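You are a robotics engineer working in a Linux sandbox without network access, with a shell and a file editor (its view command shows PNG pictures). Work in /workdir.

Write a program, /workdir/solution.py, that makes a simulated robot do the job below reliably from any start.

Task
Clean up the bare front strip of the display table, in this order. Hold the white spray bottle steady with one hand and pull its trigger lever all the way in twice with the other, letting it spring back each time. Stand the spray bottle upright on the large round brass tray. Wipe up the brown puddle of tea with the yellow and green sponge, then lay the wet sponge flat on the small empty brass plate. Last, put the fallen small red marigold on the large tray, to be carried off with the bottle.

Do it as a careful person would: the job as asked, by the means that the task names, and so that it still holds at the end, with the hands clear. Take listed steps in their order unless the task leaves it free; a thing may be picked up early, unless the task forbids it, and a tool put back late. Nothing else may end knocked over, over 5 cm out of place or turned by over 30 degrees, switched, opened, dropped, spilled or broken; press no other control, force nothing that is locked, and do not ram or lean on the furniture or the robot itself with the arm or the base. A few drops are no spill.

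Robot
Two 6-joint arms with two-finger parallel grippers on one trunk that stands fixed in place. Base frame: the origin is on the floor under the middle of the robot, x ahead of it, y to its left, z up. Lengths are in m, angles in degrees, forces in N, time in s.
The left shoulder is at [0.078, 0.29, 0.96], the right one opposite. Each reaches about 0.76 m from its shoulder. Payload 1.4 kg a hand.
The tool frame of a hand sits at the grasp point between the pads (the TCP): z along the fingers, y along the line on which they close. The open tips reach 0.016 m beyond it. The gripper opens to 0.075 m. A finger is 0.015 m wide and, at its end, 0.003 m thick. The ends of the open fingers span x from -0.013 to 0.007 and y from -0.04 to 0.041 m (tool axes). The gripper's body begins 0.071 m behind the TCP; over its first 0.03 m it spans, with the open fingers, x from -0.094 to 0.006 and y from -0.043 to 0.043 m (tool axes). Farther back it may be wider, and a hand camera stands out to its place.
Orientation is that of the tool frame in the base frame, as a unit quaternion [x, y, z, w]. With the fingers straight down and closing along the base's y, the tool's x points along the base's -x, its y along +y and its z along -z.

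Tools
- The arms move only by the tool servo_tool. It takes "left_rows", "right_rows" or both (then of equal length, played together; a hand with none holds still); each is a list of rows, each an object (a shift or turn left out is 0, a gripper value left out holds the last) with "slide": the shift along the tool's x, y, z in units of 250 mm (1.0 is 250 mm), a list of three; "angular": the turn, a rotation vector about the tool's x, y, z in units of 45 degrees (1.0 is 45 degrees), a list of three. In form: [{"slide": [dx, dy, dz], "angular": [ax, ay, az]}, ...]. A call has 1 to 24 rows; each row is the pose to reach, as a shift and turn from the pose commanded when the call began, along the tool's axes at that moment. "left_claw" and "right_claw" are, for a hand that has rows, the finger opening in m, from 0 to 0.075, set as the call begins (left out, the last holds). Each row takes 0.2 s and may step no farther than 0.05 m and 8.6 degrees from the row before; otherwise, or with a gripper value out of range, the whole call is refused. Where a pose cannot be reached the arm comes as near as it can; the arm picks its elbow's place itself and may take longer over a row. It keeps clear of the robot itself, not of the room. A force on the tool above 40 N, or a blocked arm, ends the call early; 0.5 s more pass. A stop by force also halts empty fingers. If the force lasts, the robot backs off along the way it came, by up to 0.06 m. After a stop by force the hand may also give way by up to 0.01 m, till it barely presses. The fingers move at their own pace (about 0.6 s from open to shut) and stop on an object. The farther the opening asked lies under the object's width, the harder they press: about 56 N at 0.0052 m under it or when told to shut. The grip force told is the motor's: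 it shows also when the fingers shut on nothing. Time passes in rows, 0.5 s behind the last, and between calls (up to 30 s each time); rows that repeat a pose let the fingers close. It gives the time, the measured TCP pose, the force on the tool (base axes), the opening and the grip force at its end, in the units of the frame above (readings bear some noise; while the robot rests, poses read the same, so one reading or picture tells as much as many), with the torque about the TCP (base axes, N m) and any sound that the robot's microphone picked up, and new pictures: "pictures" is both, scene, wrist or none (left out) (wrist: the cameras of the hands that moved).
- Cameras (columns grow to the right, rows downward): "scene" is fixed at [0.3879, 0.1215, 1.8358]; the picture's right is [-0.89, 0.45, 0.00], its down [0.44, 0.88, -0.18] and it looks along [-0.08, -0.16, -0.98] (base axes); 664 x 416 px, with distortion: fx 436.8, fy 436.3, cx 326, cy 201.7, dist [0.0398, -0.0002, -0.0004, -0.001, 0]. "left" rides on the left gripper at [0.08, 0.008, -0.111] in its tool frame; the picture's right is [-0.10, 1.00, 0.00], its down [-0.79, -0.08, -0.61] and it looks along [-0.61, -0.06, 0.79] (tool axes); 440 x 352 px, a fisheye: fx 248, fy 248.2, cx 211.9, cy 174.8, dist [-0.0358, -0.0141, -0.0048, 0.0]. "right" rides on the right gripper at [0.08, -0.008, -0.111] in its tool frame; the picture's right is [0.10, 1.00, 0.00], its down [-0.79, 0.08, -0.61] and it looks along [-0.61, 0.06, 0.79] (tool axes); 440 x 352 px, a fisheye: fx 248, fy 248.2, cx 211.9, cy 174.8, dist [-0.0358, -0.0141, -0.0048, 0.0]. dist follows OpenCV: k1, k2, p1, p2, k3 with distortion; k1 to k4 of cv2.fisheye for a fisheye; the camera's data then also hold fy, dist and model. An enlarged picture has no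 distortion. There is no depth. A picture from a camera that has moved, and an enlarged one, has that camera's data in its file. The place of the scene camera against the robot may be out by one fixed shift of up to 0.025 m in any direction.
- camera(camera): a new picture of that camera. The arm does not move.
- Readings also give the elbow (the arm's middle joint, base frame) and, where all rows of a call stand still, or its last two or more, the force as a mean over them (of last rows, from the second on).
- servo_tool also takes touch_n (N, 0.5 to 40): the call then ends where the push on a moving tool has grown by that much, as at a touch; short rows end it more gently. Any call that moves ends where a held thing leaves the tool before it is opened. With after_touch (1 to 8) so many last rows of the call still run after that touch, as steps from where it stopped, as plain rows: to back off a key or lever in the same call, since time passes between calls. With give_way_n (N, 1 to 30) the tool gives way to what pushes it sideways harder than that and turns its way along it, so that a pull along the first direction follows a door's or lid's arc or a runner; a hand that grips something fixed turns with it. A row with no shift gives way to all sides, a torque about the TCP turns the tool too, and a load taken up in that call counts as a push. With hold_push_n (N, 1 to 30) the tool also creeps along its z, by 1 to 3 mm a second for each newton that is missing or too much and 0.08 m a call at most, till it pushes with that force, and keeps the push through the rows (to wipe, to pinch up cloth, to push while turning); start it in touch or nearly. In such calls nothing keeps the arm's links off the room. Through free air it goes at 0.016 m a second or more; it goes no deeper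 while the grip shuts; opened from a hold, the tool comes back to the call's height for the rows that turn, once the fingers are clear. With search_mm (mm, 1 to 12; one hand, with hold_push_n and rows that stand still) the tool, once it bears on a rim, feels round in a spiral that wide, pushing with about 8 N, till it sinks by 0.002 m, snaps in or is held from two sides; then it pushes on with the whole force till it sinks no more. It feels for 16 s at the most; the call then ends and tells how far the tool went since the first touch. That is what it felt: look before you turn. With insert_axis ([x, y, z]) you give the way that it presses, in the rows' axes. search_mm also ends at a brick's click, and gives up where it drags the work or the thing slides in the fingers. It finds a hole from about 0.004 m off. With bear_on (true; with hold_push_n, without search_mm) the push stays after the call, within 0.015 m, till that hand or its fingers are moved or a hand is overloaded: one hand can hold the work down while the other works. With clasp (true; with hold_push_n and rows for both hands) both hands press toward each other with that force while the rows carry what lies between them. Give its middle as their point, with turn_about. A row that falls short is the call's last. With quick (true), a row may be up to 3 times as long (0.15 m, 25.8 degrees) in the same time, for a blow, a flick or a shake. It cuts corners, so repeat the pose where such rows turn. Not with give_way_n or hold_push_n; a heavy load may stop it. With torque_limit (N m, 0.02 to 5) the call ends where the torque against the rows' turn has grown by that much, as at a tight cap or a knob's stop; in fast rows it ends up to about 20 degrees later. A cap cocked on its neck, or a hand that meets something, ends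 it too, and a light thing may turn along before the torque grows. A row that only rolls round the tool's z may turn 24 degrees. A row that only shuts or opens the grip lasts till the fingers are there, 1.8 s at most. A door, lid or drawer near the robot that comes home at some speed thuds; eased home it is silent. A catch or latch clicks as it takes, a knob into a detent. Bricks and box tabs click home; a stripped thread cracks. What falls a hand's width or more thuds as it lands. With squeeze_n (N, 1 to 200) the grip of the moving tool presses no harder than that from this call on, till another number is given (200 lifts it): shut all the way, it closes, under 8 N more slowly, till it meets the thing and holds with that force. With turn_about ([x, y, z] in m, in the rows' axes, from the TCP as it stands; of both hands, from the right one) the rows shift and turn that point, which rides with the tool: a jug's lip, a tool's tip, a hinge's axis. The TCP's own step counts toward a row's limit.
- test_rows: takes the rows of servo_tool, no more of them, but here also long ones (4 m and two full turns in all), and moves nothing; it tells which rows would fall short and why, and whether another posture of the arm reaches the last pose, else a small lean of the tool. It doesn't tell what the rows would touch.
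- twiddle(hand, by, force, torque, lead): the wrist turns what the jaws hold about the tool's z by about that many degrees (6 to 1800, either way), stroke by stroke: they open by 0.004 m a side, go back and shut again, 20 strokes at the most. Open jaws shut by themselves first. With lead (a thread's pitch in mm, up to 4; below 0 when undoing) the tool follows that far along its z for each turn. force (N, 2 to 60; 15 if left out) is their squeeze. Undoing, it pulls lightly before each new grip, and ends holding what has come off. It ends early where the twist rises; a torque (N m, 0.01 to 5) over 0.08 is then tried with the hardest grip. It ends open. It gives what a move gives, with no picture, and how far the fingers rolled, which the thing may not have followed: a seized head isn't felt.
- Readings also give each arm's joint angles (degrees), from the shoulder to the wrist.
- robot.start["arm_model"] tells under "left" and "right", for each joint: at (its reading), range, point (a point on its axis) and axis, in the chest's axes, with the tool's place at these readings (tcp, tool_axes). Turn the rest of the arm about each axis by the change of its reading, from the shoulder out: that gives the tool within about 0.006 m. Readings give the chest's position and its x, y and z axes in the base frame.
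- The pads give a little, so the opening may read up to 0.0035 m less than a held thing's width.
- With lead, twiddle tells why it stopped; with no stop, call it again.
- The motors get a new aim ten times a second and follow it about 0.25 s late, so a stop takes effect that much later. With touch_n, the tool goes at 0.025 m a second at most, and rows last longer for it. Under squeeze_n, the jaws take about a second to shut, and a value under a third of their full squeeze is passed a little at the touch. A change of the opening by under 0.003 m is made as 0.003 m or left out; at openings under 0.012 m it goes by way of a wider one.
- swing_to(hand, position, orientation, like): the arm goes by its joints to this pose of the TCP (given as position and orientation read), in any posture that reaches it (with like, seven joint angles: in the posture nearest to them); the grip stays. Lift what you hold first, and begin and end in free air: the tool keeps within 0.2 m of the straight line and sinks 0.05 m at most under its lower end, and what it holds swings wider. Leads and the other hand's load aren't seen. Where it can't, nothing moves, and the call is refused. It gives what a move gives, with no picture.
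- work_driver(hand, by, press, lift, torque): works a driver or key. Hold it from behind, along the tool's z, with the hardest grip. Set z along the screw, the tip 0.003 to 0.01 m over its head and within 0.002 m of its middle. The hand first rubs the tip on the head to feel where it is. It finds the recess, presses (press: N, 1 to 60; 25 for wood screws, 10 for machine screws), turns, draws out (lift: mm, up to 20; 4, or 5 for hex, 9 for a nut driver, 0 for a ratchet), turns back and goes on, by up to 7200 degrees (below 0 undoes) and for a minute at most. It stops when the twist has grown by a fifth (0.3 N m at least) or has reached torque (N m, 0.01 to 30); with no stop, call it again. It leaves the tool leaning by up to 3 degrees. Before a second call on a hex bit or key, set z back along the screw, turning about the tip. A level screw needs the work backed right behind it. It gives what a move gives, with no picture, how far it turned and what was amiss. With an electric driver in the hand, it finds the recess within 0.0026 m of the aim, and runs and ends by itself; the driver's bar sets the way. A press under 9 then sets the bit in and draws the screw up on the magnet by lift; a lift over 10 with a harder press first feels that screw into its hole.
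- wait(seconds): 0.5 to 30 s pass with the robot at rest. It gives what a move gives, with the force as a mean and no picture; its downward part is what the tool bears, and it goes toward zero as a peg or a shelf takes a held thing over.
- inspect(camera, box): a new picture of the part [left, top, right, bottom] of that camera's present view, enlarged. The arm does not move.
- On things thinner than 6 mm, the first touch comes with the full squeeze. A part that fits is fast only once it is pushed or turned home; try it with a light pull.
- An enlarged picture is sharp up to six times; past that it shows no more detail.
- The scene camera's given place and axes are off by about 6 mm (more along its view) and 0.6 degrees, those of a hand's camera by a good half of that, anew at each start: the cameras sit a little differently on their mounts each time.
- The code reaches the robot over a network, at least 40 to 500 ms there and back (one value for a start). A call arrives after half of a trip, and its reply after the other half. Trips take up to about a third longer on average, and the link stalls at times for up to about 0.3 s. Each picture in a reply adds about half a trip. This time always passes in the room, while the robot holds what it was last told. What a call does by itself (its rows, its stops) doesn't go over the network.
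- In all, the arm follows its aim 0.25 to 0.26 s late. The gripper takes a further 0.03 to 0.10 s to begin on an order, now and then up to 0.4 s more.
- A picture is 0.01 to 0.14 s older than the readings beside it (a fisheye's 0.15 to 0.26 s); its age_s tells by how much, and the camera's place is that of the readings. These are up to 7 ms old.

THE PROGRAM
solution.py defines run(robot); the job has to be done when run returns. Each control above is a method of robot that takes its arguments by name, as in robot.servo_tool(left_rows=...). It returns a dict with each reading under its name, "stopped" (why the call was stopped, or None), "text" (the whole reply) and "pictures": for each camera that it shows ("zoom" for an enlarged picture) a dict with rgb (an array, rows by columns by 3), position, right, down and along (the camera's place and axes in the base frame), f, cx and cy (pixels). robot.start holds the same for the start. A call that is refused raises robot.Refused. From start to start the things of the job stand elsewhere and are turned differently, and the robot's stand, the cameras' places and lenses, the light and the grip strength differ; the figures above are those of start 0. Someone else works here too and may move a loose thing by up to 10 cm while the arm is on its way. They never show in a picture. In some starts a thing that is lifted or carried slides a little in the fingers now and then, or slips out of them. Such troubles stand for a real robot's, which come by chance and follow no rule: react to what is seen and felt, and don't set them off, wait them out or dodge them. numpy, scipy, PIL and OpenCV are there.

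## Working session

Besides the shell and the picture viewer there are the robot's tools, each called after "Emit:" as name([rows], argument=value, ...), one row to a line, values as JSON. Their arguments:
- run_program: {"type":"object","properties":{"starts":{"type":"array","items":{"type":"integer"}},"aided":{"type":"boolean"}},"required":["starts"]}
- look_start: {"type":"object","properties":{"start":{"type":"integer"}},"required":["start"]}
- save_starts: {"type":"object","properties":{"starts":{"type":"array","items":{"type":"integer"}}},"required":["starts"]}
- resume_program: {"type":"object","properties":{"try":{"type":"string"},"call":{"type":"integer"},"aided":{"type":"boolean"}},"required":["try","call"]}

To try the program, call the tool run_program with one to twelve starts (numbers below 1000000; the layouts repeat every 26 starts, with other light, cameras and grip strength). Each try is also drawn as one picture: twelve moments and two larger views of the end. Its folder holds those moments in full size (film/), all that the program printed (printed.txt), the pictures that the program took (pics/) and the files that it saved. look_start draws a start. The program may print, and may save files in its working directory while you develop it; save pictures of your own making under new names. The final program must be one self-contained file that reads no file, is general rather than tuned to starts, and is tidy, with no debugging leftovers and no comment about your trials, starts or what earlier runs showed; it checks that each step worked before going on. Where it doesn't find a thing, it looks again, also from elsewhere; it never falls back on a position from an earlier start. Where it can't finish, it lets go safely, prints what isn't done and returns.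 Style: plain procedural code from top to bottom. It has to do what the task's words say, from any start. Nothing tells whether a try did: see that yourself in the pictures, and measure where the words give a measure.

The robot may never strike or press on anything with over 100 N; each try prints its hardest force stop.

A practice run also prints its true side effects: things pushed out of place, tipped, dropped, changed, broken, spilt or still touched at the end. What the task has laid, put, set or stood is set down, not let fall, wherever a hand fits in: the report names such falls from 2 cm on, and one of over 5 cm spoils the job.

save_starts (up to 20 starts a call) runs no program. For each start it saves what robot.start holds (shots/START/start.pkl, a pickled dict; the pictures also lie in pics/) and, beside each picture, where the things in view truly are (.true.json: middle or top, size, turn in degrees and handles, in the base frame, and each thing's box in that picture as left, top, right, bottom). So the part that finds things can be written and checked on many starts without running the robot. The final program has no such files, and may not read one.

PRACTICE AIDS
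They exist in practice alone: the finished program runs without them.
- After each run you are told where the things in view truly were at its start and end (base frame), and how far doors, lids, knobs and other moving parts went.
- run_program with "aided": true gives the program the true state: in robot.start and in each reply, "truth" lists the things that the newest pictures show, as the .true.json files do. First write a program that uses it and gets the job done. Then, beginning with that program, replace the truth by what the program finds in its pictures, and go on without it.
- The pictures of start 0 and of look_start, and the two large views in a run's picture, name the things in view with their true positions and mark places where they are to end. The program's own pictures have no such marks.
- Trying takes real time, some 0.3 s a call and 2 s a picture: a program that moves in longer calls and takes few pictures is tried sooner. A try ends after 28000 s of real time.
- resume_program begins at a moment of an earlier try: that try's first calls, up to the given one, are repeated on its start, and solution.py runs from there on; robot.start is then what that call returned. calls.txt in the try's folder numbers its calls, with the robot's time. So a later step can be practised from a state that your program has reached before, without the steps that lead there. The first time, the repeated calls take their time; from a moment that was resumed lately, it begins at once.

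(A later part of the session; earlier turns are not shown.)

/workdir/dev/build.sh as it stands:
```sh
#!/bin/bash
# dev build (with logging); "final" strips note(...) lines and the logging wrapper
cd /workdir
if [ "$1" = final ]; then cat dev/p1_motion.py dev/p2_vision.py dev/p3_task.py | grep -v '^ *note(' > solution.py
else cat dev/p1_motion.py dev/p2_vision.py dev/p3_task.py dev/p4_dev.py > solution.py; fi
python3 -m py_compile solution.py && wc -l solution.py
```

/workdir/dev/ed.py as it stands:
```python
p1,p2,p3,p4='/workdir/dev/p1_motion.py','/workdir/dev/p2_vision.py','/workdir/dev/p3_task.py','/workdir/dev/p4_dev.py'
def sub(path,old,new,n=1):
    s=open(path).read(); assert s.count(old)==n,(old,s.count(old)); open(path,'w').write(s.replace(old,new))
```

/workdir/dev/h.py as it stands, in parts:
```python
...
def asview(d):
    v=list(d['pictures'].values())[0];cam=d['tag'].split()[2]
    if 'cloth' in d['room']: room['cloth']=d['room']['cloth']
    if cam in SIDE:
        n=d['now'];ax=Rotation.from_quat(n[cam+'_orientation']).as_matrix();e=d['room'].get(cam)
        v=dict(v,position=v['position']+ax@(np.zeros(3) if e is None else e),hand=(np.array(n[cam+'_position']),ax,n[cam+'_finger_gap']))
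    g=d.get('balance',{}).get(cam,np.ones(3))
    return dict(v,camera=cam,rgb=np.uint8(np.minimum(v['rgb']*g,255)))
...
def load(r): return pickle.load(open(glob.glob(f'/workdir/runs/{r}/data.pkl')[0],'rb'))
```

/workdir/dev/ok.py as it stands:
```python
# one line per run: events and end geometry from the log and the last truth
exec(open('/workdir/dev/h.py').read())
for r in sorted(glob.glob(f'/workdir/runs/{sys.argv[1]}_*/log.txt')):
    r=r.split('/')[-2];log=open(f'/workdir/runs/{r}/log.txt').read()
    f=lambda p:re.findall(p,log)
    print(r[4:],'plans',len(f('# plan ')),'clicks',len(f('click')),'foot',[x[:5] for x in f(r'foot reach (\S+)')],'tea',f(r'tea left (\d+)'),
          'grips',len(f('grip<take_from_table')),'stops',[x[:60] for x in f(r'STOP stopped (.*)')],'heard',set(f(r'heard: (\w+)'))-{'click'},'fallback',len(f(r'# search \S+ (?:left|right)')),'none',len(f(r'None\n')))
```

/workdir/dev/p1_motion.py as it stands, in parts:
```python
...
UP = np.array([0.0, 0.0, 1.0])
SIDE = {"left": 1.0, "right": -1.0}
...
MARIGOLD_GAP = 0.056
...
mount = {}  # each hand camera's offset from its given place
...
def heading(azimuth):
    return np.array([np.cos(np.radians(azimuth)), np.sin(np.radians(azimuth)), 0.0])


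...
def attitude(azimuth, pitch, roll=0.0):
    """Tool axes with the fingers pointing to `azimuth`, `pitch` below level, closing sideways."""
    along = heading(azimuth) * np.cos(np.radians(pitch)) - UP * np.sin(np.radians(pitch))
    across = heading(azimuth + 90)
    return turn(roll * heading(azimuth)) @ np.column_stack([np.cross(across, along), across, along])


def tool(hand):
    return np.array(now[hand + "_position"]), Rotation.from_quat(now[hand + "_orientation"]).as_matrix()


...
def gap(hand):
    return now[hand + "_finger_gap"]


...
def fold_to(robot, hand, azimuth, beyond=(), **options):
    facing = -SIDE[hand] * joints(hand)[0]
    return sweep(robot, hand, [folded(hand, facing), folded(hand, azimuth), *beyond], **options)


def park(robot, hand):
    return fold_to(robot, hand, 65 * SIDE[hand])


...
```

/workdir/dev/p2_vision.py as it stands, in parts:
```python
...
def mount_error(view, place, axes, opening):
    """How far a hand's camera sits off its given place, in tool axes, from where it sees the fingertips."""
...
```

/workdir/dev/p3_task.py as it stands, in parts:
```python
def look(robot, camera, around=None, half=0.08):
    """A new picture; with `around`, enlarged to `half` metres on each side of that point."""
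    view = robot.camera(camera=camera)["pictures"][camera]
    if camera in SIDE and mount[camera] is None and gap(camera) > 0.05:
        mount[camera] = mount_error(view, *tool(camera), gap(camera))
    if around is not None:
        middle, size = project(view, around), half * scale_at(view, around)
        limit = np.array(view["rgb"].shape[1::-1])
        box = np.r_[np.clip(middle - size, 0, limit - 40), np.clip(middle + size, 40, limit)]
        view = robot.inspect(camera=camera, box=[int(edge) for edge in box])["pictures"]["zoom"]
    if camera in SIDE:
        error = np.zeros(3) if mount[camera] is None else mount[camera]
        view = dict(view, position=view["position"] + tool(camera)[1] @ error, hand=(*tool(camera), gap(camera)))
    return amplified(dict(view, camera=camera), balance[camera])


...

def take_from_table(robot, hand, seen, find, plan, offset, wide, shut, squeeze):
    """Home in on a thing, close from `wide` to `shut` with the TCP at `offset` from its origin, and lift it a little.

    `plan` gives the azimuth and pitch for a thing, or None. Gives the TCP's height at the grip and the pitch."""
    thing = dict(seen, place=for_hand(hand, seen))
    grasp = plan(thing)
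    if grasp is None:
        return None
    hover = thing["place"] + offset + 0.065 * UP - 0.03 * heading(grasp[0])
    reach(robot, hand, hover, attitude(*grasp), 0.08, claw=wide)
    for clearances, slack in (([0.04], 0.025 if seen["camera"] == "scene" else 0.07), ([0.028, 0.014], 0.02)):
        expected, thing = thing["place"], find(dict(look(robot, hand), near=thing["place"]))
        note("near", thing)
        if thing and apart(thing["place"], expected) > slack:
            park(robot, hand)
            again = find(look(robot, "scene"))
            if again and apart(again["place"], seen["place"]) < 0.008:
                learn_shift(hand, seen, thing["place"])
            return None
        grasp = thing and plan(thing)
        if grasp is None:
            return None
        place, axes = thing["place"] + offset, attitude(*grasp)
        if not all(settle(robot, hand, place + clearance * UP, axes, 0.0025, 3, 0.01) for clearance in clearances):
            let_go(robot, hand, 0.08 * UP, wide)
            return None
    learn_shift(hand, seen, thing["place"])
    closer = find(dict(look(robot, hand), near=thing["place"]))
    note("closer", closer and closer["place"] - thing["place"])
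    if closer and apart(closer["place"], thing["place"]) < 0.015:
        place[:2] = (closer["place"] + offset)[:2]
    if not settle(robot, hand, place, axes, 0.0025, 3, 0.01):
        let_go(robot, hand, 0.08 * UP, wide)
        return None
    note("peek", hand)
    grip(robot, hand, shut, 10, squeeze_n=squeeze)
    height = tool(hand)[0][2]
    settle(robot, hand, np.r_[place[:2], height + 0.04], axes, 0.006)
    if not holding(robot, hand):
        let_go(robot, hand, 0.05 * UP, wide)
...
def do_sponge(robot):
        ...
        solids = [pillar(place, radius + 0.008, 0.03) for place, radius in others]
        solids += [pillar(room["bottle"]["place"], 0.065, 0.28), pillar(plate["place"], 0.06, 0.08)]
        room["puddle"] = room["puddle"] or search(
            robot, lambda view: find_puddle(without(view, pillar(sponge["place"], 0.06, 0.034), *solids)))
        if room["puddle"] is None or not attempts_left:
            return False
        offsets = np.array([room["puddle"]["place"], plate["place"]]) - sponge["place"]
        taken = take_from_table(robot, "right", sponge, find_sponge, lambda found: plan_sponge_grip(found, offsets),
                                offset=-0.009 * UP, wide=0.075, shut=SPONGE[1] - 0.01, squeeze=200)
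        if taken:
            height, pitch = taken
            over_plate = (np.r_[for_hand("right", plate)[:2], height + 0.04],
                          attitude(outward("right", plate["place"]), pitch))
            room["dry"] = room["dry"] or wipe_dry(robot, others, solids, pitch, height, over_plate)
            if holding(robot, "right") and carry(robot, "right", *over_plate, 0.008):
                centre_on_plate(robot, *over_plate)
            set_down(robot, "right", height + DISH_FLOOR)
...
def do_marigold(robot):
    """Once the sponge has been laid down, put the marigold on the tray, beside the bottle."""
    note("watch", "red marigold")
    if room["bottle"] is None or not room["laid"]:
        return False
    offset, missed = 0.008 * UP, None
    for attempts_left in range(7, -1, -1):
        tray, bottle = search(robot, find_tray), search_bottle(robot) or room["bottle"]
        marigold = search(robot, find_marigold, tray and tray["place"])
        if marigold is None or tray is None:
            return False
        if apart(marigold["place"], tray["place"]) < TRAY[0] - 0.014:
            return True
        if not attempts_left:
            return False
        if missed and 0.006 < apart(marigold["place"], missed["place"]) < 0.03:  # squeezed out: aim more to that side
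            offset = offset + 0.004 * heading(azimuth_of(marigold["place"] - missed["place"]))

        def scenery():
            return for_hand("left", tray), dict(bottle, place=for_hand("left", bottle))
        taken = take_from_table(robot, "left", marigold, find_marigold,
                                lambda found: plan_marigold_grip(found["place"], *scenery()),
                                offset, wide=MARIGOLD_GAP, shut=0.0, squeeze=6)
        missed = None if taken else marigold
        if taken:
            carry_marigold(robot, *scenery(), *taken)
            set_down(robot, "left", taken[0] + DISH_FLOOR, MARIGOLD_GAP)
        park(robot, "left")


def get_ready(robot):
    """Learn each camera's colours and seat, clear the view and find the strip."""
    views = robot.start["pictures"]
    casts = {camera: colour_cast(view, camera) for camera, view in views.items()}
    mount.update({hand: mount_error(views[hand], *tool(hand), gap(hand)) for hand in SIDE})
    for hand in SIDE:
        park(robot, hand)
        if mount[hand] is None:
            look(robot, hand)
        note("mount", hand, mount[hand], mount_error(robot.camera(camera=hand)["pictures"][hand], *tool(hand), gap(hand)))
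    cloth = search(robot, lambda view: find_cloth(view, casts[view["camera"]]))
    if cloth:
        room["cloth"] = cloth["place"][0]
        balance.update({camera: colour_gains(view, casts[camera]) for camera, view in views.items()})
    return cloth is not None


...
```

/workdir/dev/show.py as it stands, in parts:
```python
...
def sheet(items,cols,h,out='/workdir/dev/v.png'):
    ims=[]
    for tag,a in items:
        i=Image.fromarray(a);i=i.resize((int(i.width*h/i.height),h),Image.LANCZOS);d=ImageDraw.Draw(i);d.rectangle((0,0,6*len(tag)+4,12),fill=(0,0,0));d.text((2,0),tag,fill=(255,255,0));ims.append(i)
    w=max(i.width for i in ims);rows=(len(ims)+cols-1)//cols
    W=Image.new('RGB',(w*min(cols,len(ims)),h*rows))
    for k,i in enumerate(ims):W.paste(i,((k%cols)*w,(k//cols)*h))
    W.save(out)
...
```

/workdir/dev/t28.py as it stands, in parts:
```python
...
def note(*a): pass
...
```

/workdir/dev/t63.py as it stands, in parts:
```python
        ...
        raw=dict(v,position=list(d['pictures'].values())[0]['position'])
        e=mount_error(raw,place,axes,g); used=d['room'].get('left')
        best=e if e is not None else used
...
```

```bash
cd /workdir && cat > dev/t66.py <<'E'
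exec(open('/workdir/dev/h.py').read())
np.set_printoptions(precision=1)
S={}
for f in sorted(glob.glob('/workdir/runs/05[1-9]*/log.txt')+glob.glob('/workdir/runs/03*/log.txt')):
    r=f.split('/')[-2]; D=load(r); ref=D[0]['room'] if 'left' in D[0]['room'] else None
    if ref is None: continue
    cnt={}
    for d in D:
        _,kind,cam,who=d['tag'].split()[:4]
        if kind!='camera' or cam not in SIDE or ref[cam] is None: continue
        n=d['now']
        if n[cam+'_finger_gap']<0.05: continue
        k=(cam,who); cnt[k]=cnt.get(k,0)+1
        e=mount_error(list(d['pictures'].values())[0],np.array(n[cam+'_position']),Rotation.from_quat(n[cam+'_orientation']).as_matrix(),n[cam+'_finger_gap'])
        S.setdefault((cam,who,min(cnt[k],4)),[]).append(np.nan if e is None else 1000*np.linalg.norm(e-ref[cam]))
for k in sorted(S):
    a=np.array(S[k]);g=a[~np.isnan(a)]
    print(k,len(a),'found',len(g),np.percentile(g,[50,90,100]) if len(g) else '')
print([ (d['tag'],d['room']['left']) for d in load('054_start514') if 'camera left' in d['tag']])
items=[(r[9:]+d['tag'],asview(d)['rgb'][60:260,90:340]) for r in('054_start511','054_start513','054_start514','054_start515') for d in [d for d in load(r) if 'camera left' in d['tag']][:1]]
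sheet(items,4,200)
E
python3 dev/t66.py
```

```text
('left', 'find_bottle', 1) 7 found 1 [0.5 0.5 0.5]
('left', 'find_bottle', 2) 6 found 1 [13.8 13.8 13.8]
('left', 'find_bottle', 3) 2 found 0 
('left', 'find_bottle', 4) 2 found 0 
('left', 'look_at_head', 1) 71 found 25 [1.1 1.7 8.3]
('left', 'look_at_head', 2) 71 found 25 [1.  1.7 4.3]
('left', 'look_at_head', 3) 5 found 0 
('left', 'look_at_head', 4) 7 found 2 [0.8 0.9 0.9]
('left', 'run', 1) 7 found 5 [0.8 1.1 1.1]
('left', 'search', 1) 8 found 2 [0.7 0.7 0.7]
('left', 'search', 2) 7 found 0 
('left', 'search', 3) 1 found 0 
('left', 'search', 4) 1 found 0 
('left', 'take_from_table', 1) 68 found 24 [ 1.1  8.4 16.5]
('left', 'take_from_table', 2) 68 found 39 [ 0.9  1.6 19. ]
('left', 'take_from_table', 3) 68 found 50 [0.9 1.6 4.4]
('left', 'take_from_table', 4) 22 found 13 [ 0.9  1.6 10.7]
('right', 'centre_on_plate', 1) 54 found 0 
('right', 'centre_on_plate', 2) 54 found 0 
('right', 'find_bottle', 1) 2 found 2 [0.7 0.9 1. ]
('right', 'find_bottle', 2) 2 found 2 [0.8 1.  1. ]
('right', 'find_bottle', 3) 2 found 2 [0.8 0.8 0.8]
('right', 'find_bottle', 4) 3 found 3 [1.4 1.7 1.8]
('right', 'look_at_head', 1) 75 found 20 [1.  1.5 4.3]
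('right', 'look_at_head', 2) 75 found 46 [0.9 1.7 4.5]
('right', 'look_at_head', 3) 75 found 30 [ 1.1  3.  13.8]
('right', 'look_at_head', 4) 196 found 96 [1.6 5.2 8.5]
('right', 'run', 1) 11 found 11 [0.5 0.9 1.3]
('right', 'search', 1) 3 found 3 [0.7 1.  1.1]
('right', 'search', 2) 1 found 1 [0.9 0.9 0.9]
('right', 'take_from_table', 1) 73 found 60 [0.5 1.2 1.7]
('right', 'take_from_table', 2) 73 found 68 [0.6 1.1 2.5]
('right', 'take_from_table', 3) 73 found 50 [ 5.2 10.8 12.3]
('right', 'take_from_table', 4) 96 found 34 [ 6.4 13.5 17.3]
[('2 camera left get_ready', None), ('3 camera left run', None), ('45 camera left look_at_head', None), ('49 camera left look_at_head', None), ('170 camera left take_from_table', None), ('173 camera left take_from_table', array([-0.,  0., -0.])), ('177 camera left take_from_table', array([-0.,  0., -0.])), ('180 camera left take_from_table', array([-0.,  0., -0.])), ('184 camera left take_from_table', array([-0.,  0., -0.])), ('186 camera left carry_marigold', array([-0.,  0., -0.]))]
```

View /workdir/dev/v.png

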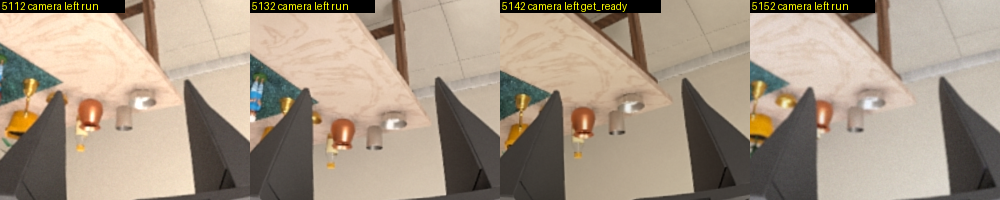

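```bash
cd /workdir && python3 - <<'E'
exec(open('/workdir/dev/ed.py').read())
sub(p3,'''    if camera in SIDE and mount[camera] is None and gap(camera) > 0.05:
        mount[camera] = mount_error(view, *tool(camera), gap(camera))
''','')
sub(p3,'''        error = np.zeros(3) if mount[camera] is None else mount[camera]
        view = dict(view, position=view["position"] + tool(camera)[1] @ error, hand=(*tool(camera), gap(camera)))
''','''        view = dict(view, position=view["position"] + tool(camera)[1] @ mount[camera], hand=(*tool(camera), gap(camera)))
''')
sub(p3,'''    mount.update({hand: mount_error(views[hand], *tool(hand), gap(hand)) for hand in SIDE})
    for hand in SIDE:
        park(robot, hand)
        if mount[hand] is None:
            look(robot, hand)
        note("mount", hand, mount[hand], mount_error(robot.camera(camera=hand)["pictures"][hand], *tool(hand), gap(hand)))
''','''    for hand in SIDE:
        learn_mount(robot, hand)
        park(robot, hand)
''')
sub(p3,'''def get_ready(robot):''','''def learn_mount(robot, hand):
    """Take the camera's seat from where it sees the fingertips: at the start, and turned aside over the bare floor."""
    errors = [mount_error(robot.start["pictures"][hand], *tool(hand), gap(hand))]
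    for azimuth in (100, 85):
        fold_to(robot, hand, azimuth * SIDE[hand])
        errors.append(mount_error(robot.camera(camera=hand)["pictures"][hand], *tool(hand), gap(hand)))
    note("mount", hand, errors)
    mount[hand] = np.median([error for error in errors if error is not None] or [np.zeros(3)], axis=0)


def get_ready(robot):''')
sub(p3,'''def take_from_table(robot, hand, seen, find, plan, offset, wide, shut, squeeze):
    """Home in on a thing, close from `wide` to `shut` with the TCP at `offset` from its origin, and lift it a little.

    `plan` gives the azimuth and pitch for a thing, or None. Gives the TCP's height at the grip and the pitch."""''',
'''def take_from_table(robot, hand, seen, find, plan, offset, depth, wide, shut, squeeze):
    """Home in on a thing, close from `wide` to `shut` on the point at `offset` from its origin, and lift it a little.

    That point comes to lie `depth` beyond the TCP. `plan` gives the azimuth and pitch for a thing, or None.
    Gives the TCP's height at the grip and the pitch."""''')
sub(p3,'''    hover = thing["place"] + offset + 0.065 * UP - 0.03 * heading(grasp[0])''','''    hover = thing["place"] + offset + (depth + 0.065) * UP - 0.03 * heading(grasp[0])''')
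sub(p3,'''        place, axes = thing["place"] + offset, attitude(*grasp)
''','''        axes = attitude(*grasp)
        place = thing["place"] + offset - depth * axes[:, 2]
''')
sub(p3,'''        place[:2] = (closer["place"] + offset)[:2]
''','''        place[:2] += (closer["place"] - thing["place"])[:2]
''')
sub(p3,'''offset=-0.009 * UP, wide=0.075''','''offset=-0.009 * UP, depth=0.0, wide=0.075''')
sub(p3,'''    offset, missed = 0.008 * UP, None''','''    offset, missed = np.zeros(3), None''')
sub(p3,'''offset, wide=MARIGOLD_GAP''','''offset, depth=0.0095, wide=MARIGOLD_GAP''')
E
dev/build.sh; sed -i 's/e=mount_error(raw,place,axes,g); used/e=None; used/' dev/t63.py; awk 'length>125' dev/p3_task.py
```

```text
1496 solution.py
```

Emit:
run_program(starts=[514,505,516,517,518,519,520,521,522,523], aided=true)

```text
start 514: the program ran to its end; ended at 324 s after 210 calls; force stops 0; side effects: none; picture: runs/055_start514/film.png
truly, at the start (base frame, m): spray bottle middle [0.551, -0.076, 0.885], turned 69.0 degrees; spray bottle trigger middle [0.538, -0.111, 0.975], turned to -0.0 degrees (shut 0.0, open 20.0); large brass tray middle [0.487, 0.266, 0.76], turned 174.0 degrees; sponge middle [0.402, -0.11, 0.766]; empty brass plate middle [0.501, -0.312, 0.758], turned 133.0 degrees; red marigold middle [0.539, 0.062, 0.762], turned -37.0 degrees
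truly, at the end (base frame, m): spray bottle middle [0.501, 0.288, 0.889], turned -36.0 degrees; spray bottle trigger middle [0.471, 0.309, 0.979], turned to -0.0 degrees (shut 0.0, open 20.0); large brass tray middle [0.487, 0.266, 0.76], turned 175.0 degrees; sponge middle [0.502, -0.312, 0.77]; empty brass plate middle [0.501, -0.312, 0.758], turned 133.0 degrees; red marigold middle [0.456, 0.193, 0.766], turned 37.0 degrees
truly, parts that move: spray bottle trigger turns from 0 (shut) to 20 (open) degrees: -0 at the start, -0 to 20 on the way, -0 at the end; swing switch turns from 0 (shut) to 24 (open) degrees: -0 at the start, -0 to -0 on the way, -0 at the end; umbrella switch turns from 0 (shut) to 24 (open) degrees: -0 at the start, -0 to -0 on the way, -0 at the end; carousel switch turns from 0 (shut) to 24 (open) degrees: -0 at the start, -0 to -0 on the way, -0 at the end; lights switch turns from 0 (shut) to 24 (open) degrees: 24 at the start, 24 to 24 on the way, 24 at the end; rose-frocked doll rider turns from -70 (shut) to 70 (open) degrees: -0 at the start, -0 to -0 on the way, -0 at the end; blue-frocked doll rider turns from -70 (shut) to 70 (open) degrees: -0 at the start, -0 to -0 on the way, -0 at the end; umbrella ride canopy turns from 0 (shut) to 360 (open) degrees: -0 at the start, -0 to -0 on the way, -0 at the end
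The whole job is done.

start 505: the program ran to its end; ended at 271 s after 179 calls; force stops 0; side effects: none; picture: runs/055_start505/film.png
truly, at the start (base frame, m): spray bottle middle [0.583, -0.057, 0.885], turned -178.0 degrees; spray bottle trigger middle [0.62, -0.055, 0.975], turned to -0.0 degrees (shut 0.0, open 20.0); large brass tray middle [0.494, 0.349, 0.76], turned -172.0 degrees; sponge middle [0.455, -0.109, 0.766]; empty brass plate middle [0.478, -0.334, 0.758], turned 114.0 degrees; red marigold middle [0.537, 0.125, 0.762], turned 38.0 degrees; yellow sari doll middle [0.697, 0.001, 0.841], turned 90.0 degrees
truly, at the end (base frame, m): spray bottle middle [0.489, 0.326, 0.889], turned 161.0 degrees; spray bottle trigger middle [0.523, 0.314, 0.979], turned to -0.0 degrees (shut 0.0, open 20.0); large brass tray middle [0.495, 0.351, 0.76], turned -172.0 degrees; sponge middle [0.48, -0.335, 0.77]; empty brass plate middle [0.478, -0.334, 0.758], turned 114.0 degrees; red marigold middle [0.514, 0.432, 0.766], turned 49.0 degrees
truly, parts that move: spray bottle trigger turns from 0 (shut) to 20 (open) degrees: -0 at the start, -0 to 20 on the way, -0 at the end; rose-frocked doll rider turns from -70 (shut) to 70 (open) degrees: -0 at the start, -0 to -0 on the way, -0 at the end; canopy tassel turns from -60 (shut) to 60 (open) degrees: 0 at the start, 0 to 0 on the way, 0 at the end; canopy tassel turns from -60 (shut) to 60 (open) degrees: 0 at the start, 0 to 0 on the way, 0 at the end; swing switch turns from 0 (shut) to 24 (open) degrees: -0 at the start, -0 to -0 on the way, -0 at the end; blue-frocked doll rider turns from -70 (shut) to 70 (open) degrees: -0 at the start, -0 to -0 on the way,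 -0 at the end; canopy tassel turns from -60 (shut) to 60 (open) degrees: 0 at the start, 0 to 0 on the way, 0 at the end; canopy tassel turns from -60 (shut) to 60 (open) degrees: 0 at the start, 0 to 0 on the way, 0 at the end
The whole job is done.

start 516: the program ran to its end; ended at 242 s after 171 calls; force stops 0; side effects: none; picture: runs/055_start516/film.png
truly, at the start (base frame, m): spray bottle middle [0.526, -0.011, 0.885], turned 120.0 degrees; spray bottle trigger middle [0.544, -0.043, 0.975], turned to -0.0 degrees (shut 0.0, open 20.0); large brass tray middle [0.456, 0.369, 0.76], turned 176.0 degrees; sponge middle [0.377, -0.024, 0.766]; empty brass plate middle [0.506, -0.198, 0.758], turned 114.0 degrees; red marigold middle [0.524, 0.098, 0.762], turned -130.0 degrees; carousel switch middle [0.674, -0.429, 0.802], turned to -0.0 degrees (shut 0.0, open 24.0); umbrella switch middle [0.674, -0.382, 0.802], turned to -0.0 degrees (shut 0.0, open 24.0); lights switch middle [0.675, -0.476, 0.802], turned to 24.0 degrees (shut 0.0, open 24.0); swing switch middle [0.674, -0.335, 0.802], turned to -0.0 degrees (shut 0.0, open 24.0)
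truly, at the end (base frame, m): spray bottle middle [0.473, 0.373, 0.889], turned 162.0 degrees; spray bottle trigger middle [0.508, 0.361, 0.979], turned to -0.0 degrees (shut 0.0, open 20.0); large brass tray middle [0.457, 0.369, 0.76], turned 176.0 degrees; sponge middle [0.511, -0.199, 0.77]; empty brass plate middle [0.506, -0.198, 0.758], turned 114.0 degrees; red marigold middle [0.426, 0.288, 0.766], turned -39.0 degrees
truly, parts that move: spray bottle trigger turns from 0 (shut) to 20 (open) degrees: -0 at the start, -0 to 20 on the way, -0 at the end; carousel switch turns from 0 (shut) to 24 (open) degrees: -0 at the start, -0 to -0 on the way, -0 at the end; umbrella switch turns from 0 (shut) to 24 (open) degrees: -0 at the start, -0 to -0 on the way, -0 at the end; lights switch turns from 0 (shut) to 24 (open) degrees: 24 at the start, 24 to 24 on the way, 24 at the end; swing switch turns from 0 (shut) to 24 (open) degrees: -0 at the start, -0 to -0 on the way, -0 at the end; blue-frocked doll rider turns from -70 (shut) to 70 (open) degrees: -0 at the start, -0 to -0 on the way, -0 at the end; rose-frocked doll rider turns from -70 (shut) to 70 (open) degrees: -0 at the start, -0 to -0 on the way, -0 at the end; umbrella ride canopy turns from 0 (shut) to 360 (open) degrees: -0 at the start, -0 to -0 on the way, -0 at the end
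The whole job is done.

start 517: the program ran to its end; ended at 250 s after 171 calls; force stops 0; side effects: none; picture: runs/055_start517/film.png
truly, at the start (base frame, m): spray bottle middle [0.5, -0.038, 0.885], turned -90.0 degrees; spray bottle trigger middle [0.5, -0.001, 0.975], turned to -0.0 degrees (shut 0.0, open 20.0); large brass tray middle [0.432, 0.326, 0.76], turned -141.0 degrees; sponge middle [0.385, -0.043, 0.766]; empty brass plate middle [0.416, -0.26, 0.758], turned -18.0 degrees; red marigold middle [0.563, 0.04, 0.762], turned -111.0 degrees; carousel switch middle [0.674, -0.429, 0.802], turned to -0.0 degrees (shut 0.0, open 24.0); umbrella switch middle [0.674, -0.382, 0.802], turned to -0.0 degrees (shut 0.0, open 24.0); lights switch middle [0.675, -0.476, 0.802], turned to 24.0 degrees (shut 0.0, open 24.0)
truly, at the end (base frame, m): spray bottle middle [0.431, 0.332, 0.889], turned -29.0 degrees; spray bottle trigger middle [0.399, 0.35, 0.979], turned to -0.0 degrees (shut 0.0, open 20.0); large brass tray middle [0.432, 0.326, 0.76], turned -141.0 degrees; sponge middle [0.422, -0.26, 0.77]; empty brass plate middle [0.416, -0.26, 0.758], turned -18.0 degrees; red marigold middle [0.395, 0.265, 0.766], turned -21.0 degrees
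truly, parts that move: spray bottle trigger turns from 0 (shut) to 20 (open) degrees: -0 at the start, -0 to 20 on the way, -0 at the end; carousel switch turns from 0 (shut) to 24 (open) degrees: -0 at the start, -0 to -0 on the way, -0 at the end; umbrella switch turns from 0 (shut) to 24 (open) degrees: -0 at the start, -0 to -0 on the way, -0 at the end; lights switch turns from 0 (shut) to 24 (open) degrees: 24 at the start, 24 to 24 on the way, 24 at the end; blue-frocked doll rider turns from -70 (shut) to 70 (open) degrees: -0 at the start, -0 to -0 on the way, -0 at the end; rose-frocked doll rider turns from -70 (shut) to 70 (open) degrees: -0 at the start, -0 to -0 on the way, -0 at the end; umbrella ride canopy turns from 0 (shut) to 360 (open) degrees: -0 at the start, -0 to -0 on the way, -0 at the end; canopy tassel turns from -60 (shut) to 60 (open) degrees: 0 at the start, 0 to 0 on the way, 0 at the end
The whole job is done.

start 518: the program ran to its end; ended at 286 s after 196 calls; force stops 0; side effects: none; picture: runs/055_start518/film.png
truly, at the start (base frame, m): spray bottle middle [0.596, -0.125, 0.885], turned 16.0 degrees; spray bottle trigger middle [0.56, -0.135, 0.975], turned to -0.0 degrees (shut 0.0, open 20.0); large brass tray middle [0.494, 0.254, 0.76], turned 91.0 degrees; sponge middle [0.44, -0.096, 0.766]; empty brass plate middle [0.475, -0.286, 0.758], turned -41.0 degrees; red marigold middle [0.65, 0.013, 0.762], turned -105.0 degrees
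truly, at the end (base frame, m): spray bottle middle [0.495, 0.269, 0.889], turned -36.0 degrees; large brass tray middle [0.494, 0.254, 0.76], turned 91.0 degrees; sponge middle [0.479, -0.287, 0.77]; empty brass plate middle [0.475, -0.286, 0.758], turned -41.0 degrees; red marigold middle [0.466, 0.188, 0.766], turned -12.0 degrees
truly, parts that move: spray bottle trigger turns from 0 (shut) to 20 (open) degrees: -0 at the start, -0 to 20 on the way, -0 at the end; swing switch turns from 0 (shut) to 24 (open) degrees: -0 at the start, -0 to -0 on the way, -0 at the end; umbrella switch turns from 0 (shut) to 24 (open) degrees: -0 at the start, -0 to -0 on the way, -0 at the end; canopy tassel turns from -60 (shut) to 60 (open) degrees: 0 at the start, 0 to 0 on the way, 0 at the end; canopy tassel turns from -60 (shut) to 60 (open) degrees: 0 at the start, 0 to 0 on the way, 0 at the end; rose-frocked doll rider turns from -70 (shut) to 70 (open) degrees: -0 at the start, -0 to -0 on the way, -0 at the end; blonde doll's right arm turns from 0 (shut) to 130 (open) degrees: 61.5 at the start, 61.5 to 61.5 on the way, 61.5 at the end; blonde doll's left arm turns from 0 (shut) to 130 (open) degrees: 6 at the start, 6 to 6 on the way, 6 at the end
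The whole job is done.

start 519: the program ran to its end; ended at 224 s after 191 calls; force stops 0; side effects: none; picture: runs/055_start519/film.png
truly, at the start (base frame, m): spray bottle middle [0.578, -0.109, 0.885], turned -160.0 degrees; spray bottle trigger middle [0.613, -0.097, 0.975], turned to -0.0 degrees (shut 0.0, open 20.0); large brass tray middle [0.475, 0.253, 0.76], turned -65.0 degrees; sponge middle [0.406, -0.076, 0.766]; empty brass plate middle [0.553, -0.313, 0.758], turned 35.0 degrees; red marigold middle [0.563, 0.007, 0.762], turned 142.0 degrees
truly, at the end (base frame, m): spray bottle middle [0.511, 0.259, 0.889], turned 143.0 degrees; large brass tray middle [0.475, 0.253, 0.76], turned -65.0 degrees; sponge middle [0.55, -0.318, 0.77]; empty brass plate middle [0.553, -0.313, 0.758], turned 35.0 degrees; red marigold middle [0.447, 0.183, 0.766], turned -141.0 degrees
truly, parts that move: spray bottle trigger turns from 0 (shut) to 20 (open) degrees: -0 at the start, -0 to 20 on the way, -0 at the end; swing switch turns from 0 (shut) to 24 (open) degrees: -0 at the start, -0 to -0 on the way, -0 at the end; umbrella switch turns from 0 (shut) to 24 (open) degrees: -0 at the start, -0 to -0 on the way, -0 at the end; canopy tassel turns from -60 (shut) to 60 (open) degrees: 0 at the start, 0 to 0 on the way, 0 at the end; rose-frocked doll rider turns from -70 (shut) to 70 (open) degrees: -0 at the start, -0 to -0 on the way, -0 at the end; blue-frocked doll rider turns from -70 (shut) to 70 (open) degrees: -0 at the start, -0 to -0 on the way, -0 at the end; umbrella ride canopy turns from 0 (shut) to 360 (open) degrees: -0 at the start, -0 to -0 on the way, -0 at the end; floral-frocked doll rider turns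 from -70 (shut) to 70 (open) degrees: -0 at the start, -0 to -0 on the way, -0 at the end
The whole job is done.

start 520: the program ran to its end; ended at 282 s after 181 calls; force stops 0; side effects: none; picture: runs/055_start520/film.png
truly, at the start (base frame, m): spray bottle middle [0.498, -0.168, 0.885], turned -98.0 degrees; spray bottle trigger middle [0.503, -0.131, 0.975], turned to -0.0 degrees (shut 0.0, open 20.0); large brass tray middle [0.441, 0.246, 0.76], turned 166.0 degrees; sponge middle [0.392, -0.143, 0.766]; empty brass plate middle [0.41, -0.361, 0.758], turned -59.0 degrees; red marigold middle [0.413, 0.058, 0.762], turned -113.0 degrees
truly, at the end (base frame, m): spray bottle middle [0.442, 0.26, 0.889], turned -37.0 degrees; spray bottle trigger middle [0.413, 0.282, 0.979], turned to -0.0 degrees (shut 0.0, open 20.0); large brass tray middle [0.442, 0.246, 0.76], turned 166.0 degrees; sponge middle [0.409, -0.362, 0.77]; empty brass plate middle [0.41, -0.361, 0.758], turned -59.0 degrees; red marigold middle [0.387, 0.186, 0.766], turned -26.0 degrees
truly, parts that move: spray bottle trigger turns from 0 (shut) to 20 (open) degrees: -0 at the start, -0 to 20 on the way, -0 at the end; blue-frocked doll rider turns from -70 (shut) to 70 (open) degrees: -0 at the start, -0 to -0 on the way, -0 at the end; rose-frocked doll rider turns from -70 (shut) to 70 (open) degrees: -0 at the start, -0 to -0 on the way, -0 at the end; umbrella ride canopy turns from 0 (shut) to 360 (open) degrees: -0 at the start, -0 to -0 on the way, -0 at the end; canopy tassel turns from -60 (shut) to 60 (open) degrees: 0 at the start, 0 to 0 on the way, 0 at the end; canopy tassel turns from -60 (shut) to 60 (open) degrees: 0 at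 the start, 0 to 0 on the way, 0 at the end; canopy tassel turns from -60 (shut) to 60 (open) degrees: 0 at the start, 0 to 0 on the way, 0 at the end; swing switch turns from 0 (shut) to 24 (open) degrees: -0 at the start, -0 to -0 on the way, -0 at the end
The whole job is done.

start 521: the program ran to its end; ended at 224 s after 169 calls; force stops 0; side effects: none; picture: runs/055_start521/film.png
truly, at the start (base frame, m): spray bottle middle [0.516, -0.032, 0.885], turned 122.0 degrees; spray bottle trigger middle [0.536, -0.063, 0.975], turned to -0.0 degrees (shut 0.0, open 20.0); large brass tray middle [0.445, 0.386, 0.76], turned -81.0 degrees; sponge middle [0.38, -0.042, 0.766]; empty brass plate middle [0.477, -0.212, 0.758], turned 128.0 degrees; red marigold middle [0.513, 0.09, 0.762], turned -176.0 degrees; clay dancer figurine middle [0.641, 0.387, 0.823], turned 2.0 degrees; yellow sari doll middle [0.666, 0.051, 0.841], turned 90.0 degrees; carousel switch middle [0.674, -0.429, 0.802], turned to -0.0 degrees (shut 0.0, open 24.0); umbrella switch middle [0.674, -0.382, 0.802], turned to -0.0 degrees (shut 0.0, open 24.0); lights switch middle [0.675, -0.476, 0.802], turned to 24.0 degrees (shut 0.0, open 24.0); swing switch middle [0.674, -0.335, 0.802], turned to -0.0 degrees (shut 0.0, open 24.0)
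truly, at the end (base frame, m): spray bottle middle [0.449, 0.379, 0.889], turned 161.0 degrees; spray bottle trigger middle [0.483, 0.367, 0.979], turned to -0.0 degrees (shut 0.0, open 20.0); large brass tray middle [0.445, 0.386, 0.76], turned -81.0 degrees; sponge middle [0.479, -0.21, 0.77]; empty brass plate middle [0.477, -0.212, 0.758], turned 128.0 degrees; red marigold middle [0.424, 0.312, 0.766], turned -87.0 degrees
truly, parts that move: spray bottle trigger turns from 0 (shut) to 20 (open) degrees: -0 at the start, -0 to 20 on the way, -0 at the end; carousel switch turns from 0 (shut) to 24 (open) degrees: -0 at the start, -0 to -0 on the way, -0 at the end; umbrella switch turns from 0 (shut) to 24 (open) degrees: -0 at the start, -0 to -0 on the way, -0 at the end; lights switch turns from 0 (shut) to 24 (open) degrees: 24 at the start, 24 to 24 on the way, 24 at the end; swing switch turns from 0 (shut) to 24 (open) degrees: -0 at the start, -0 to -0 on the way, -0 at the end; blue-frocked doll rider turns from -70 (shut) to 70 (open) degrees: -0 at the start, -0 to -0 on the way, -0 at the end; rose-frocked doll rider turns from -70 (shut) to 70 (open) degrees: -0 at the start, -0 to -0 on the way, -0 at the end; umbrella ride canopy turns from 0 (shut) to 360 (open) degrees: -0 at the start, -0 to -0 on the way, -0 at the end
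The whole job is done.

start 522: the program ran to its end; ended at 219 s after 171 calls; force stops 0; side effects: none; picture: runs/055_start522/film.png
truly, at the start (base frame, m): spray bottle middle [0.563, -0.089, 0.885], turned -89.0 degrees; spray bottle trigger middle [0.563, -0.053, 0.975], turned to -0.0 degrees (shut 0.0, open 20.0); large brass tray middle [0.508, 0.255, 0.76], turned -93.0 degrees; sponge middle [0.462, -0.109, 0.766]; empty brass plate middle [0.453, -0.306, 0.758], turned -73.0 degrees; red marigold middle [0.546, 0.08, 0.762], turned -132.0 degrees
truly, at the end (base frame, m): spray bottle middle [0.507, 0.262, 0.889], turned -33.0 degrees; spray bottle trigger middle [0.476, 0.282, 0.979], turned to -0.0 degrees (shut 0.0, open 20.0); large brass tray middle [0.508, 0.255, 0.76], turned -93.0 degrees; sponge middle [0.454, -0.306, 0.77]; empty brass plate middle [0.453, -0.306, 0.758], turned -73.0 degrees; red marigold middle [0.47, 0.176, 0.766], turned -48.0 degrees
truly, parts that move: spray bottle trigger turns from 0 (shut) to 20 (open) degrees: -0 at the start, -0 to 20 on the way, -0 at the end; rose-frocked doll rider turns from -70 (shut) to 70 (open) degrees: -0 at the start, -0 to -0 on the way, -0 at the end; blue-frocked doll rider turns from -70 (shut) to 70 (open) degrees: -0 at the start, -0 to -0 on the way, -0 at the end; umbrella ride canopy turns from 0 (shut) to 360 (open) degrees: -0 at the start, -0 to -0 on the way, -0 at the end; canopy tassel turns from -60 (shut) to 60 (open) degrees: 0 at the start, 0 to 0 on the way, 0 at the end; canopy tassel turns from -60 (shut) to 60 (open) degrees: 0 at the start, 0 to 0 on the way, 0 at the end; swing switch turns from 0 (shut) to 24 (open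) degrees: -0 at the start, -0 to -0 on the way, -0 at the end; blonde doll's right arm turns from 0 (shut) to 130 (open) degrees: 61.5 at the start, 61.5 to 61.5 on the way, 61.5 at the end
The whole job is done.

start 523: the program ran to its end; ended at 194 s after 164 calls; force stops 0; side effects: none; picture: runs/055_start523/film.png
truly, at the start (base frame, m): spray bottle middle [0.518, -0.091, 0.885], turned 104.0 degrees; spray bottle trigger middle [0.526, -0.126, 0.975], turned to -0.0 degrees (shut 0.0, open 20.0); large brass tray middle [0.416, 0.31, 0.76], turned -125.0 degrees; sponge middle [0.339, -0.102, 0.766]; empty brass plate middle [0.415, -0.256, 0.758], turned -83.0 degrees; red marigold middle [0.503, 0.066, 0.762], turned -167.0 degrees; clay dancer figurine middle [0.641, 0.337, 0.823], turned 2.0 degrees
truly, at the end (base frame, m): spray bottle middle [0.403, 0.305, 0.889], turned 152.0 degrees; spray bottle trigger middle [0.435, 0.288, 0.979], turned to -0.0 degrees (shut 0.0, open 20.0); large brass tray middle [0.416, 0.31, 0.76], turned -125.0 degrees; sponge middle [0.416, -0.255, 0.77]; empty brass plate middle [0.415, -0.256, 0.758], turned -83.0 degrees; red marigold middle [0.392, 0.233, 0.766], turned -69.0 degrees
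truly, parts that move: spray bottle trigger turns from 0 (shut) to 20 (open) degrees: -0 at the start, -0 to 20 on the way, -0 at the end; blue-frocked doll rider turns from -70 (shut) to 70 (open) degrees: -0 at the start, -0 to -0 on the way, -0 at the end; rose-frocked doll rider turns from -70 (shut) to 70 (open) degrees: -0 at the start, -0 to -0 on the way, -0 at the end; umbrella ride canopy turns from 0 (shut) to 360 (open) degrees: -0 at the start, -0 to -0 on the way, -0 at the end; canopy tassel turns from -60 (shut) to 60 (open) degrees: 0 at the start, 0 to 0 on the way, 0 at the end; canopy tassel turns from -60 (shut) to 60 (open) degrees: 0 at the start, 0 to 0 on the way, 0 at the end; swing switch turns from 0 (shut) to 24 (open) degrees: -0 at the start, -0 to -0 on the way, -0 at the end; floral-frocked doll rider turns from -70 (shut) to 70 (open) degrees: -0 at the start, -0 to -0 on the way, -0 at the end
The whole job is done.
```

```bash
cd /workdir && ls && cat dev/build.sh && grep '# mount' runs/055_*/log.txt | head -40; python3 dev/t63.py 55; python3 dev/ok.py 055
```

```text
__pycache__
dev
pics
runs
shots
solution.py
start0
#!/bin/bash
# dev build (with logging); "final" strips note(...) lines and the logging wrapper
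cd /workdir
if [ "$1" = final ]; then cat dev/p1_motion.py dev/p2_vision.py dev/p3_task.py | grep -v '^ *note(' > solution.py
else cat dev/p1_motion.py dev/p2_vision.py dev/p3_task.py dev/p4_dev.py > solution.py; fi
python3 -m py_compile solution.py && wc -l solution.py
runs/055_start505/log.txt:   # mount left (None [ 0.0027  0.0024 -0.0082] None)
runs/055_start505/log.txt:   # mount right ([ 0.0042  0.0022 -0.0047] [ 0.0041  0.0026 -0.0041] [ 0.0047  0.0024 -0.0051])
runs/055_start514/log.txt:   # mount left (None [ 0.0002  0.0018 -0.0018] [-0.0002  0.002  -0.0014])
runs/055_start514/log.txt:   # mount right (None [-0.0016  0.0041  0.0048] [-0.0017  0.0044  0.0048])
runs/055_start516/log.txt:   # mount left ([ 0.0027  0.0051 -0.0067] [ 0.0016  0.0039 -0.0057] [ 0.0015  0.0043 -0.0059])
runs/055_start516/log.txt:   # mount right ([-0.0017 -0.0022  0.0026] [-0.0018 -0.0024  0.0026] [-0.0015 -0.0024  0.0029])
runs/055_start517/log.txt:   # mount left ([-0.0005  0.0031  0.0022] [0.0001 0.0022 0.0026] [-0.0006  0.0026  0.0017])
runs/055_start517/log.txt:   # mount right ([ 0.0062 -0.0017 -0.0069] [ 0.0066 -0.0019 -0.0068] [ 0.0068 -0.002  -0.007 ])
runs/055_start518/log.txt:   # mount left ([-0.0018 -0.0008 -0.0005] [-0.0029 -0.0023  0.0009] None)
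runs/055_start518/log.txt:   # mount right ([ 0.0011  0.0019 -0.0079] [ 0.0008  0.0019 -0.0071] [ 0.0012  0.0015 -0.0075])
runs/055_start519/log.txt:   # mount left ([0.001  0.0033 0.0002] [0.0005 0.0042 0.0002] None)
runs/055_start519/log.txt:   # mount right ([ 0.0041  0.0034 -0.0068] [ 0.0037  0.0037 -0.0058] [ 0.0038  0.0037 -0.0066])
runs/055_start520/log.txt:   # mount left ([-0.0015 -0.0026 -0.0049] [-0.0021 -0.0031 -0.0061] [-0.0008 -0.0023 -0.0054])
runs/055_start520/log.txt:   # mount right ([-0.0015 -0.0002 -0.0036] [-0.0015 -0.0001 -0.0038] [-0.0013 -0.0007 -0.0038])
runs/055_start521/log.txt:   # mount left ([-0.0019 -0.0013 -0.0029] [-0.0026 -0.0014 -0.0028] [-0.0021 -0.0006 -0.0028])
runs/055_start521/log.txt:   # mount right ([ 0.0016 -0.0007  0.0044] [ 0.0018 -0.      0.0049] [ 0.0016 -0.0004  0.0048])
runs/055_start522/log.txt:   # mount left ([ 0.0031 -0.0018 -0.0012] [ 0.0035 -0.0018 -0.0015] [ 0.0028 -0.0009 -0.0019])
runs/055_start522/log.txt:   # mount right ([ 0.0002 -0.001   0.0001] [-0.0002 -0.0016  0.0007] [-0.0002 -0.0017  0.0003])
runs/055_start523/log.txt:   # mount left ([ 0.0061  0.0005 -0.0045] [ 0.0054  0.0006 -0.0047] [ 0.0052  0.0009 -0.0039])
runs/055_start523/log.txt:   # mount right ([-0.0033 -0.0022  0.0065] [-0.0036 -0.0026  0.0064] None)
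15.3 -9.2 [-6.3 16.7] 055_start517 50.5 17 0.0234 0.023 None [-0.5  2.6  2.2]
9.0 -7.0 [-2.5 11.1] 055_start516 49.0 5 0.0231 0.0231 None [ 1.6  4.3 -5.9]
9.2 -7.6 [-2.2 11.8] 055_start521 50.0 8 0.0241 0.0241 None [-2.1 -1.3 -2.8]
8.1 -6.5 [-2.1 10.2] 055_start523 50.0 4 0.025 0.025 None [ 5.4  0.6 -4.5]
7.2 -6.9 [-1.1  9.9] 055_start519 50.0 5 0.0221 0.0221 None [0.8 3.7 0.2]
7.5 -7.5 [-1.  10.6] 055_start514 49.2 6 0.0221 0.0221 None [ 0.   1.9 -1.6]
15.3 -9.2 [-6.3 16.7] 055_start517 50.5 17 0.0234 0.023 None [-0.5  2.6  2.2]
9.0 -7.0 [-2.5 11.1] 055_start516 49.0 5 0.0231 0.0231 None [ 1.6  4.3 -5.9]
9.2 -7.6 [-2.2 11.8] 055_start521 50.0 8 0.0241 0.0241 None [-2.1 -1.3 -2.8]
8.1 -6.5 [-2.1 10.2] 055_start523 50.0 4 0.025 0.025 None [ 5.4  0.6 -4.5]
7.2 -6.9 [-1.1  9.9] 055_start519 50.0 5 0.0221 0.0221 None [0.8 3.7 0.2]
7.5 -7.5 [-1.  10.6] 055_start514 49.2 6 0.0221 0.0221 None [ 0.   1.9 -1.6]
3.4 -3.2 [0.3 4.7] 055_start518 39.7 10 0.0232 0.0232 None [-2.4 -1.6  0.2]
5.5 -7.1 [0.3 8.9] 055_start522 49.2 9 0.0232 0.0232 None [ 3.1 -1.8 -1.5]
6.1 -8.2 [ 0.6 10.2] 055_start520 50.1 5 0.0251 0.0251 None [-1.5 -2.6 -5.4]
6.4 -9.0 [ 1. 11.] 055_start505 49.9 4 0.0235 0.0235 None [ 2.7  2.4 -8.2]
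10 10 [ 7.8 -7.2 -1.3 10.5] [3.  1.6 2.  2.8] [[ 3.8 -9.2 -5.6  5.4]
 [14.2 -3.8  0.9 15.8]]
miss []
start505 plans 1 clicks 2 foot ['0.064', '0.064'] tea ['0'] grips 2 stops ['in row 24 (left hand): the arm was blocked; the commanded po'] heard set() fallback 0 none 0
start514 plans 2 clicks 2 foot ['0.067', '0.067'] tea ['39', '0'] grips 2 stops [] heard set() fallback 0 none 0
start516 plans 1 clicks 2 foot ['0.071', '0.071'] tea ['0'] grips 2 stops [] heard set() fallback 0 none 0
start517 plans 1 clicks 2 foot ['0.054', '0.054'] tea ['0'] grips 2 stops [] heard set() fallback 0 none 0
start518 plans 2 clicks 2 foot ['0.065', '0.064'] tea ['0'] grips 2 stops [] heard set() fallback 0 none 0
start519 plans 2 clicks 2 foot ['0.084', '0.084'] tea ['0'] grips 2 stops [] heard set() fallback 0 none 0
start520 plans 1 clicks 2 foot ['0.062', '0.062'] tea ['18', '0'] grips 2 stops [] heard set() fallback 0 none 0
start521 plans 1 clicks 2 foot ['0.053', '0.053'] tea ['0'] grips 2 stops [] heard set() fallback 0 none 0
start522 plans 1 clicks 2 foot ['0.058', '0.058'] tea ['0'] grips 2 stops [] heard set() fallback 0 none 0
start523 plans 1 clicks 2 foot ['0.068', '0.068'] tea ['0'] grips 2 stops ['in row 6 (right hand): the held thing left the tool; the com'] heard set() fallback 0 none 0
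```

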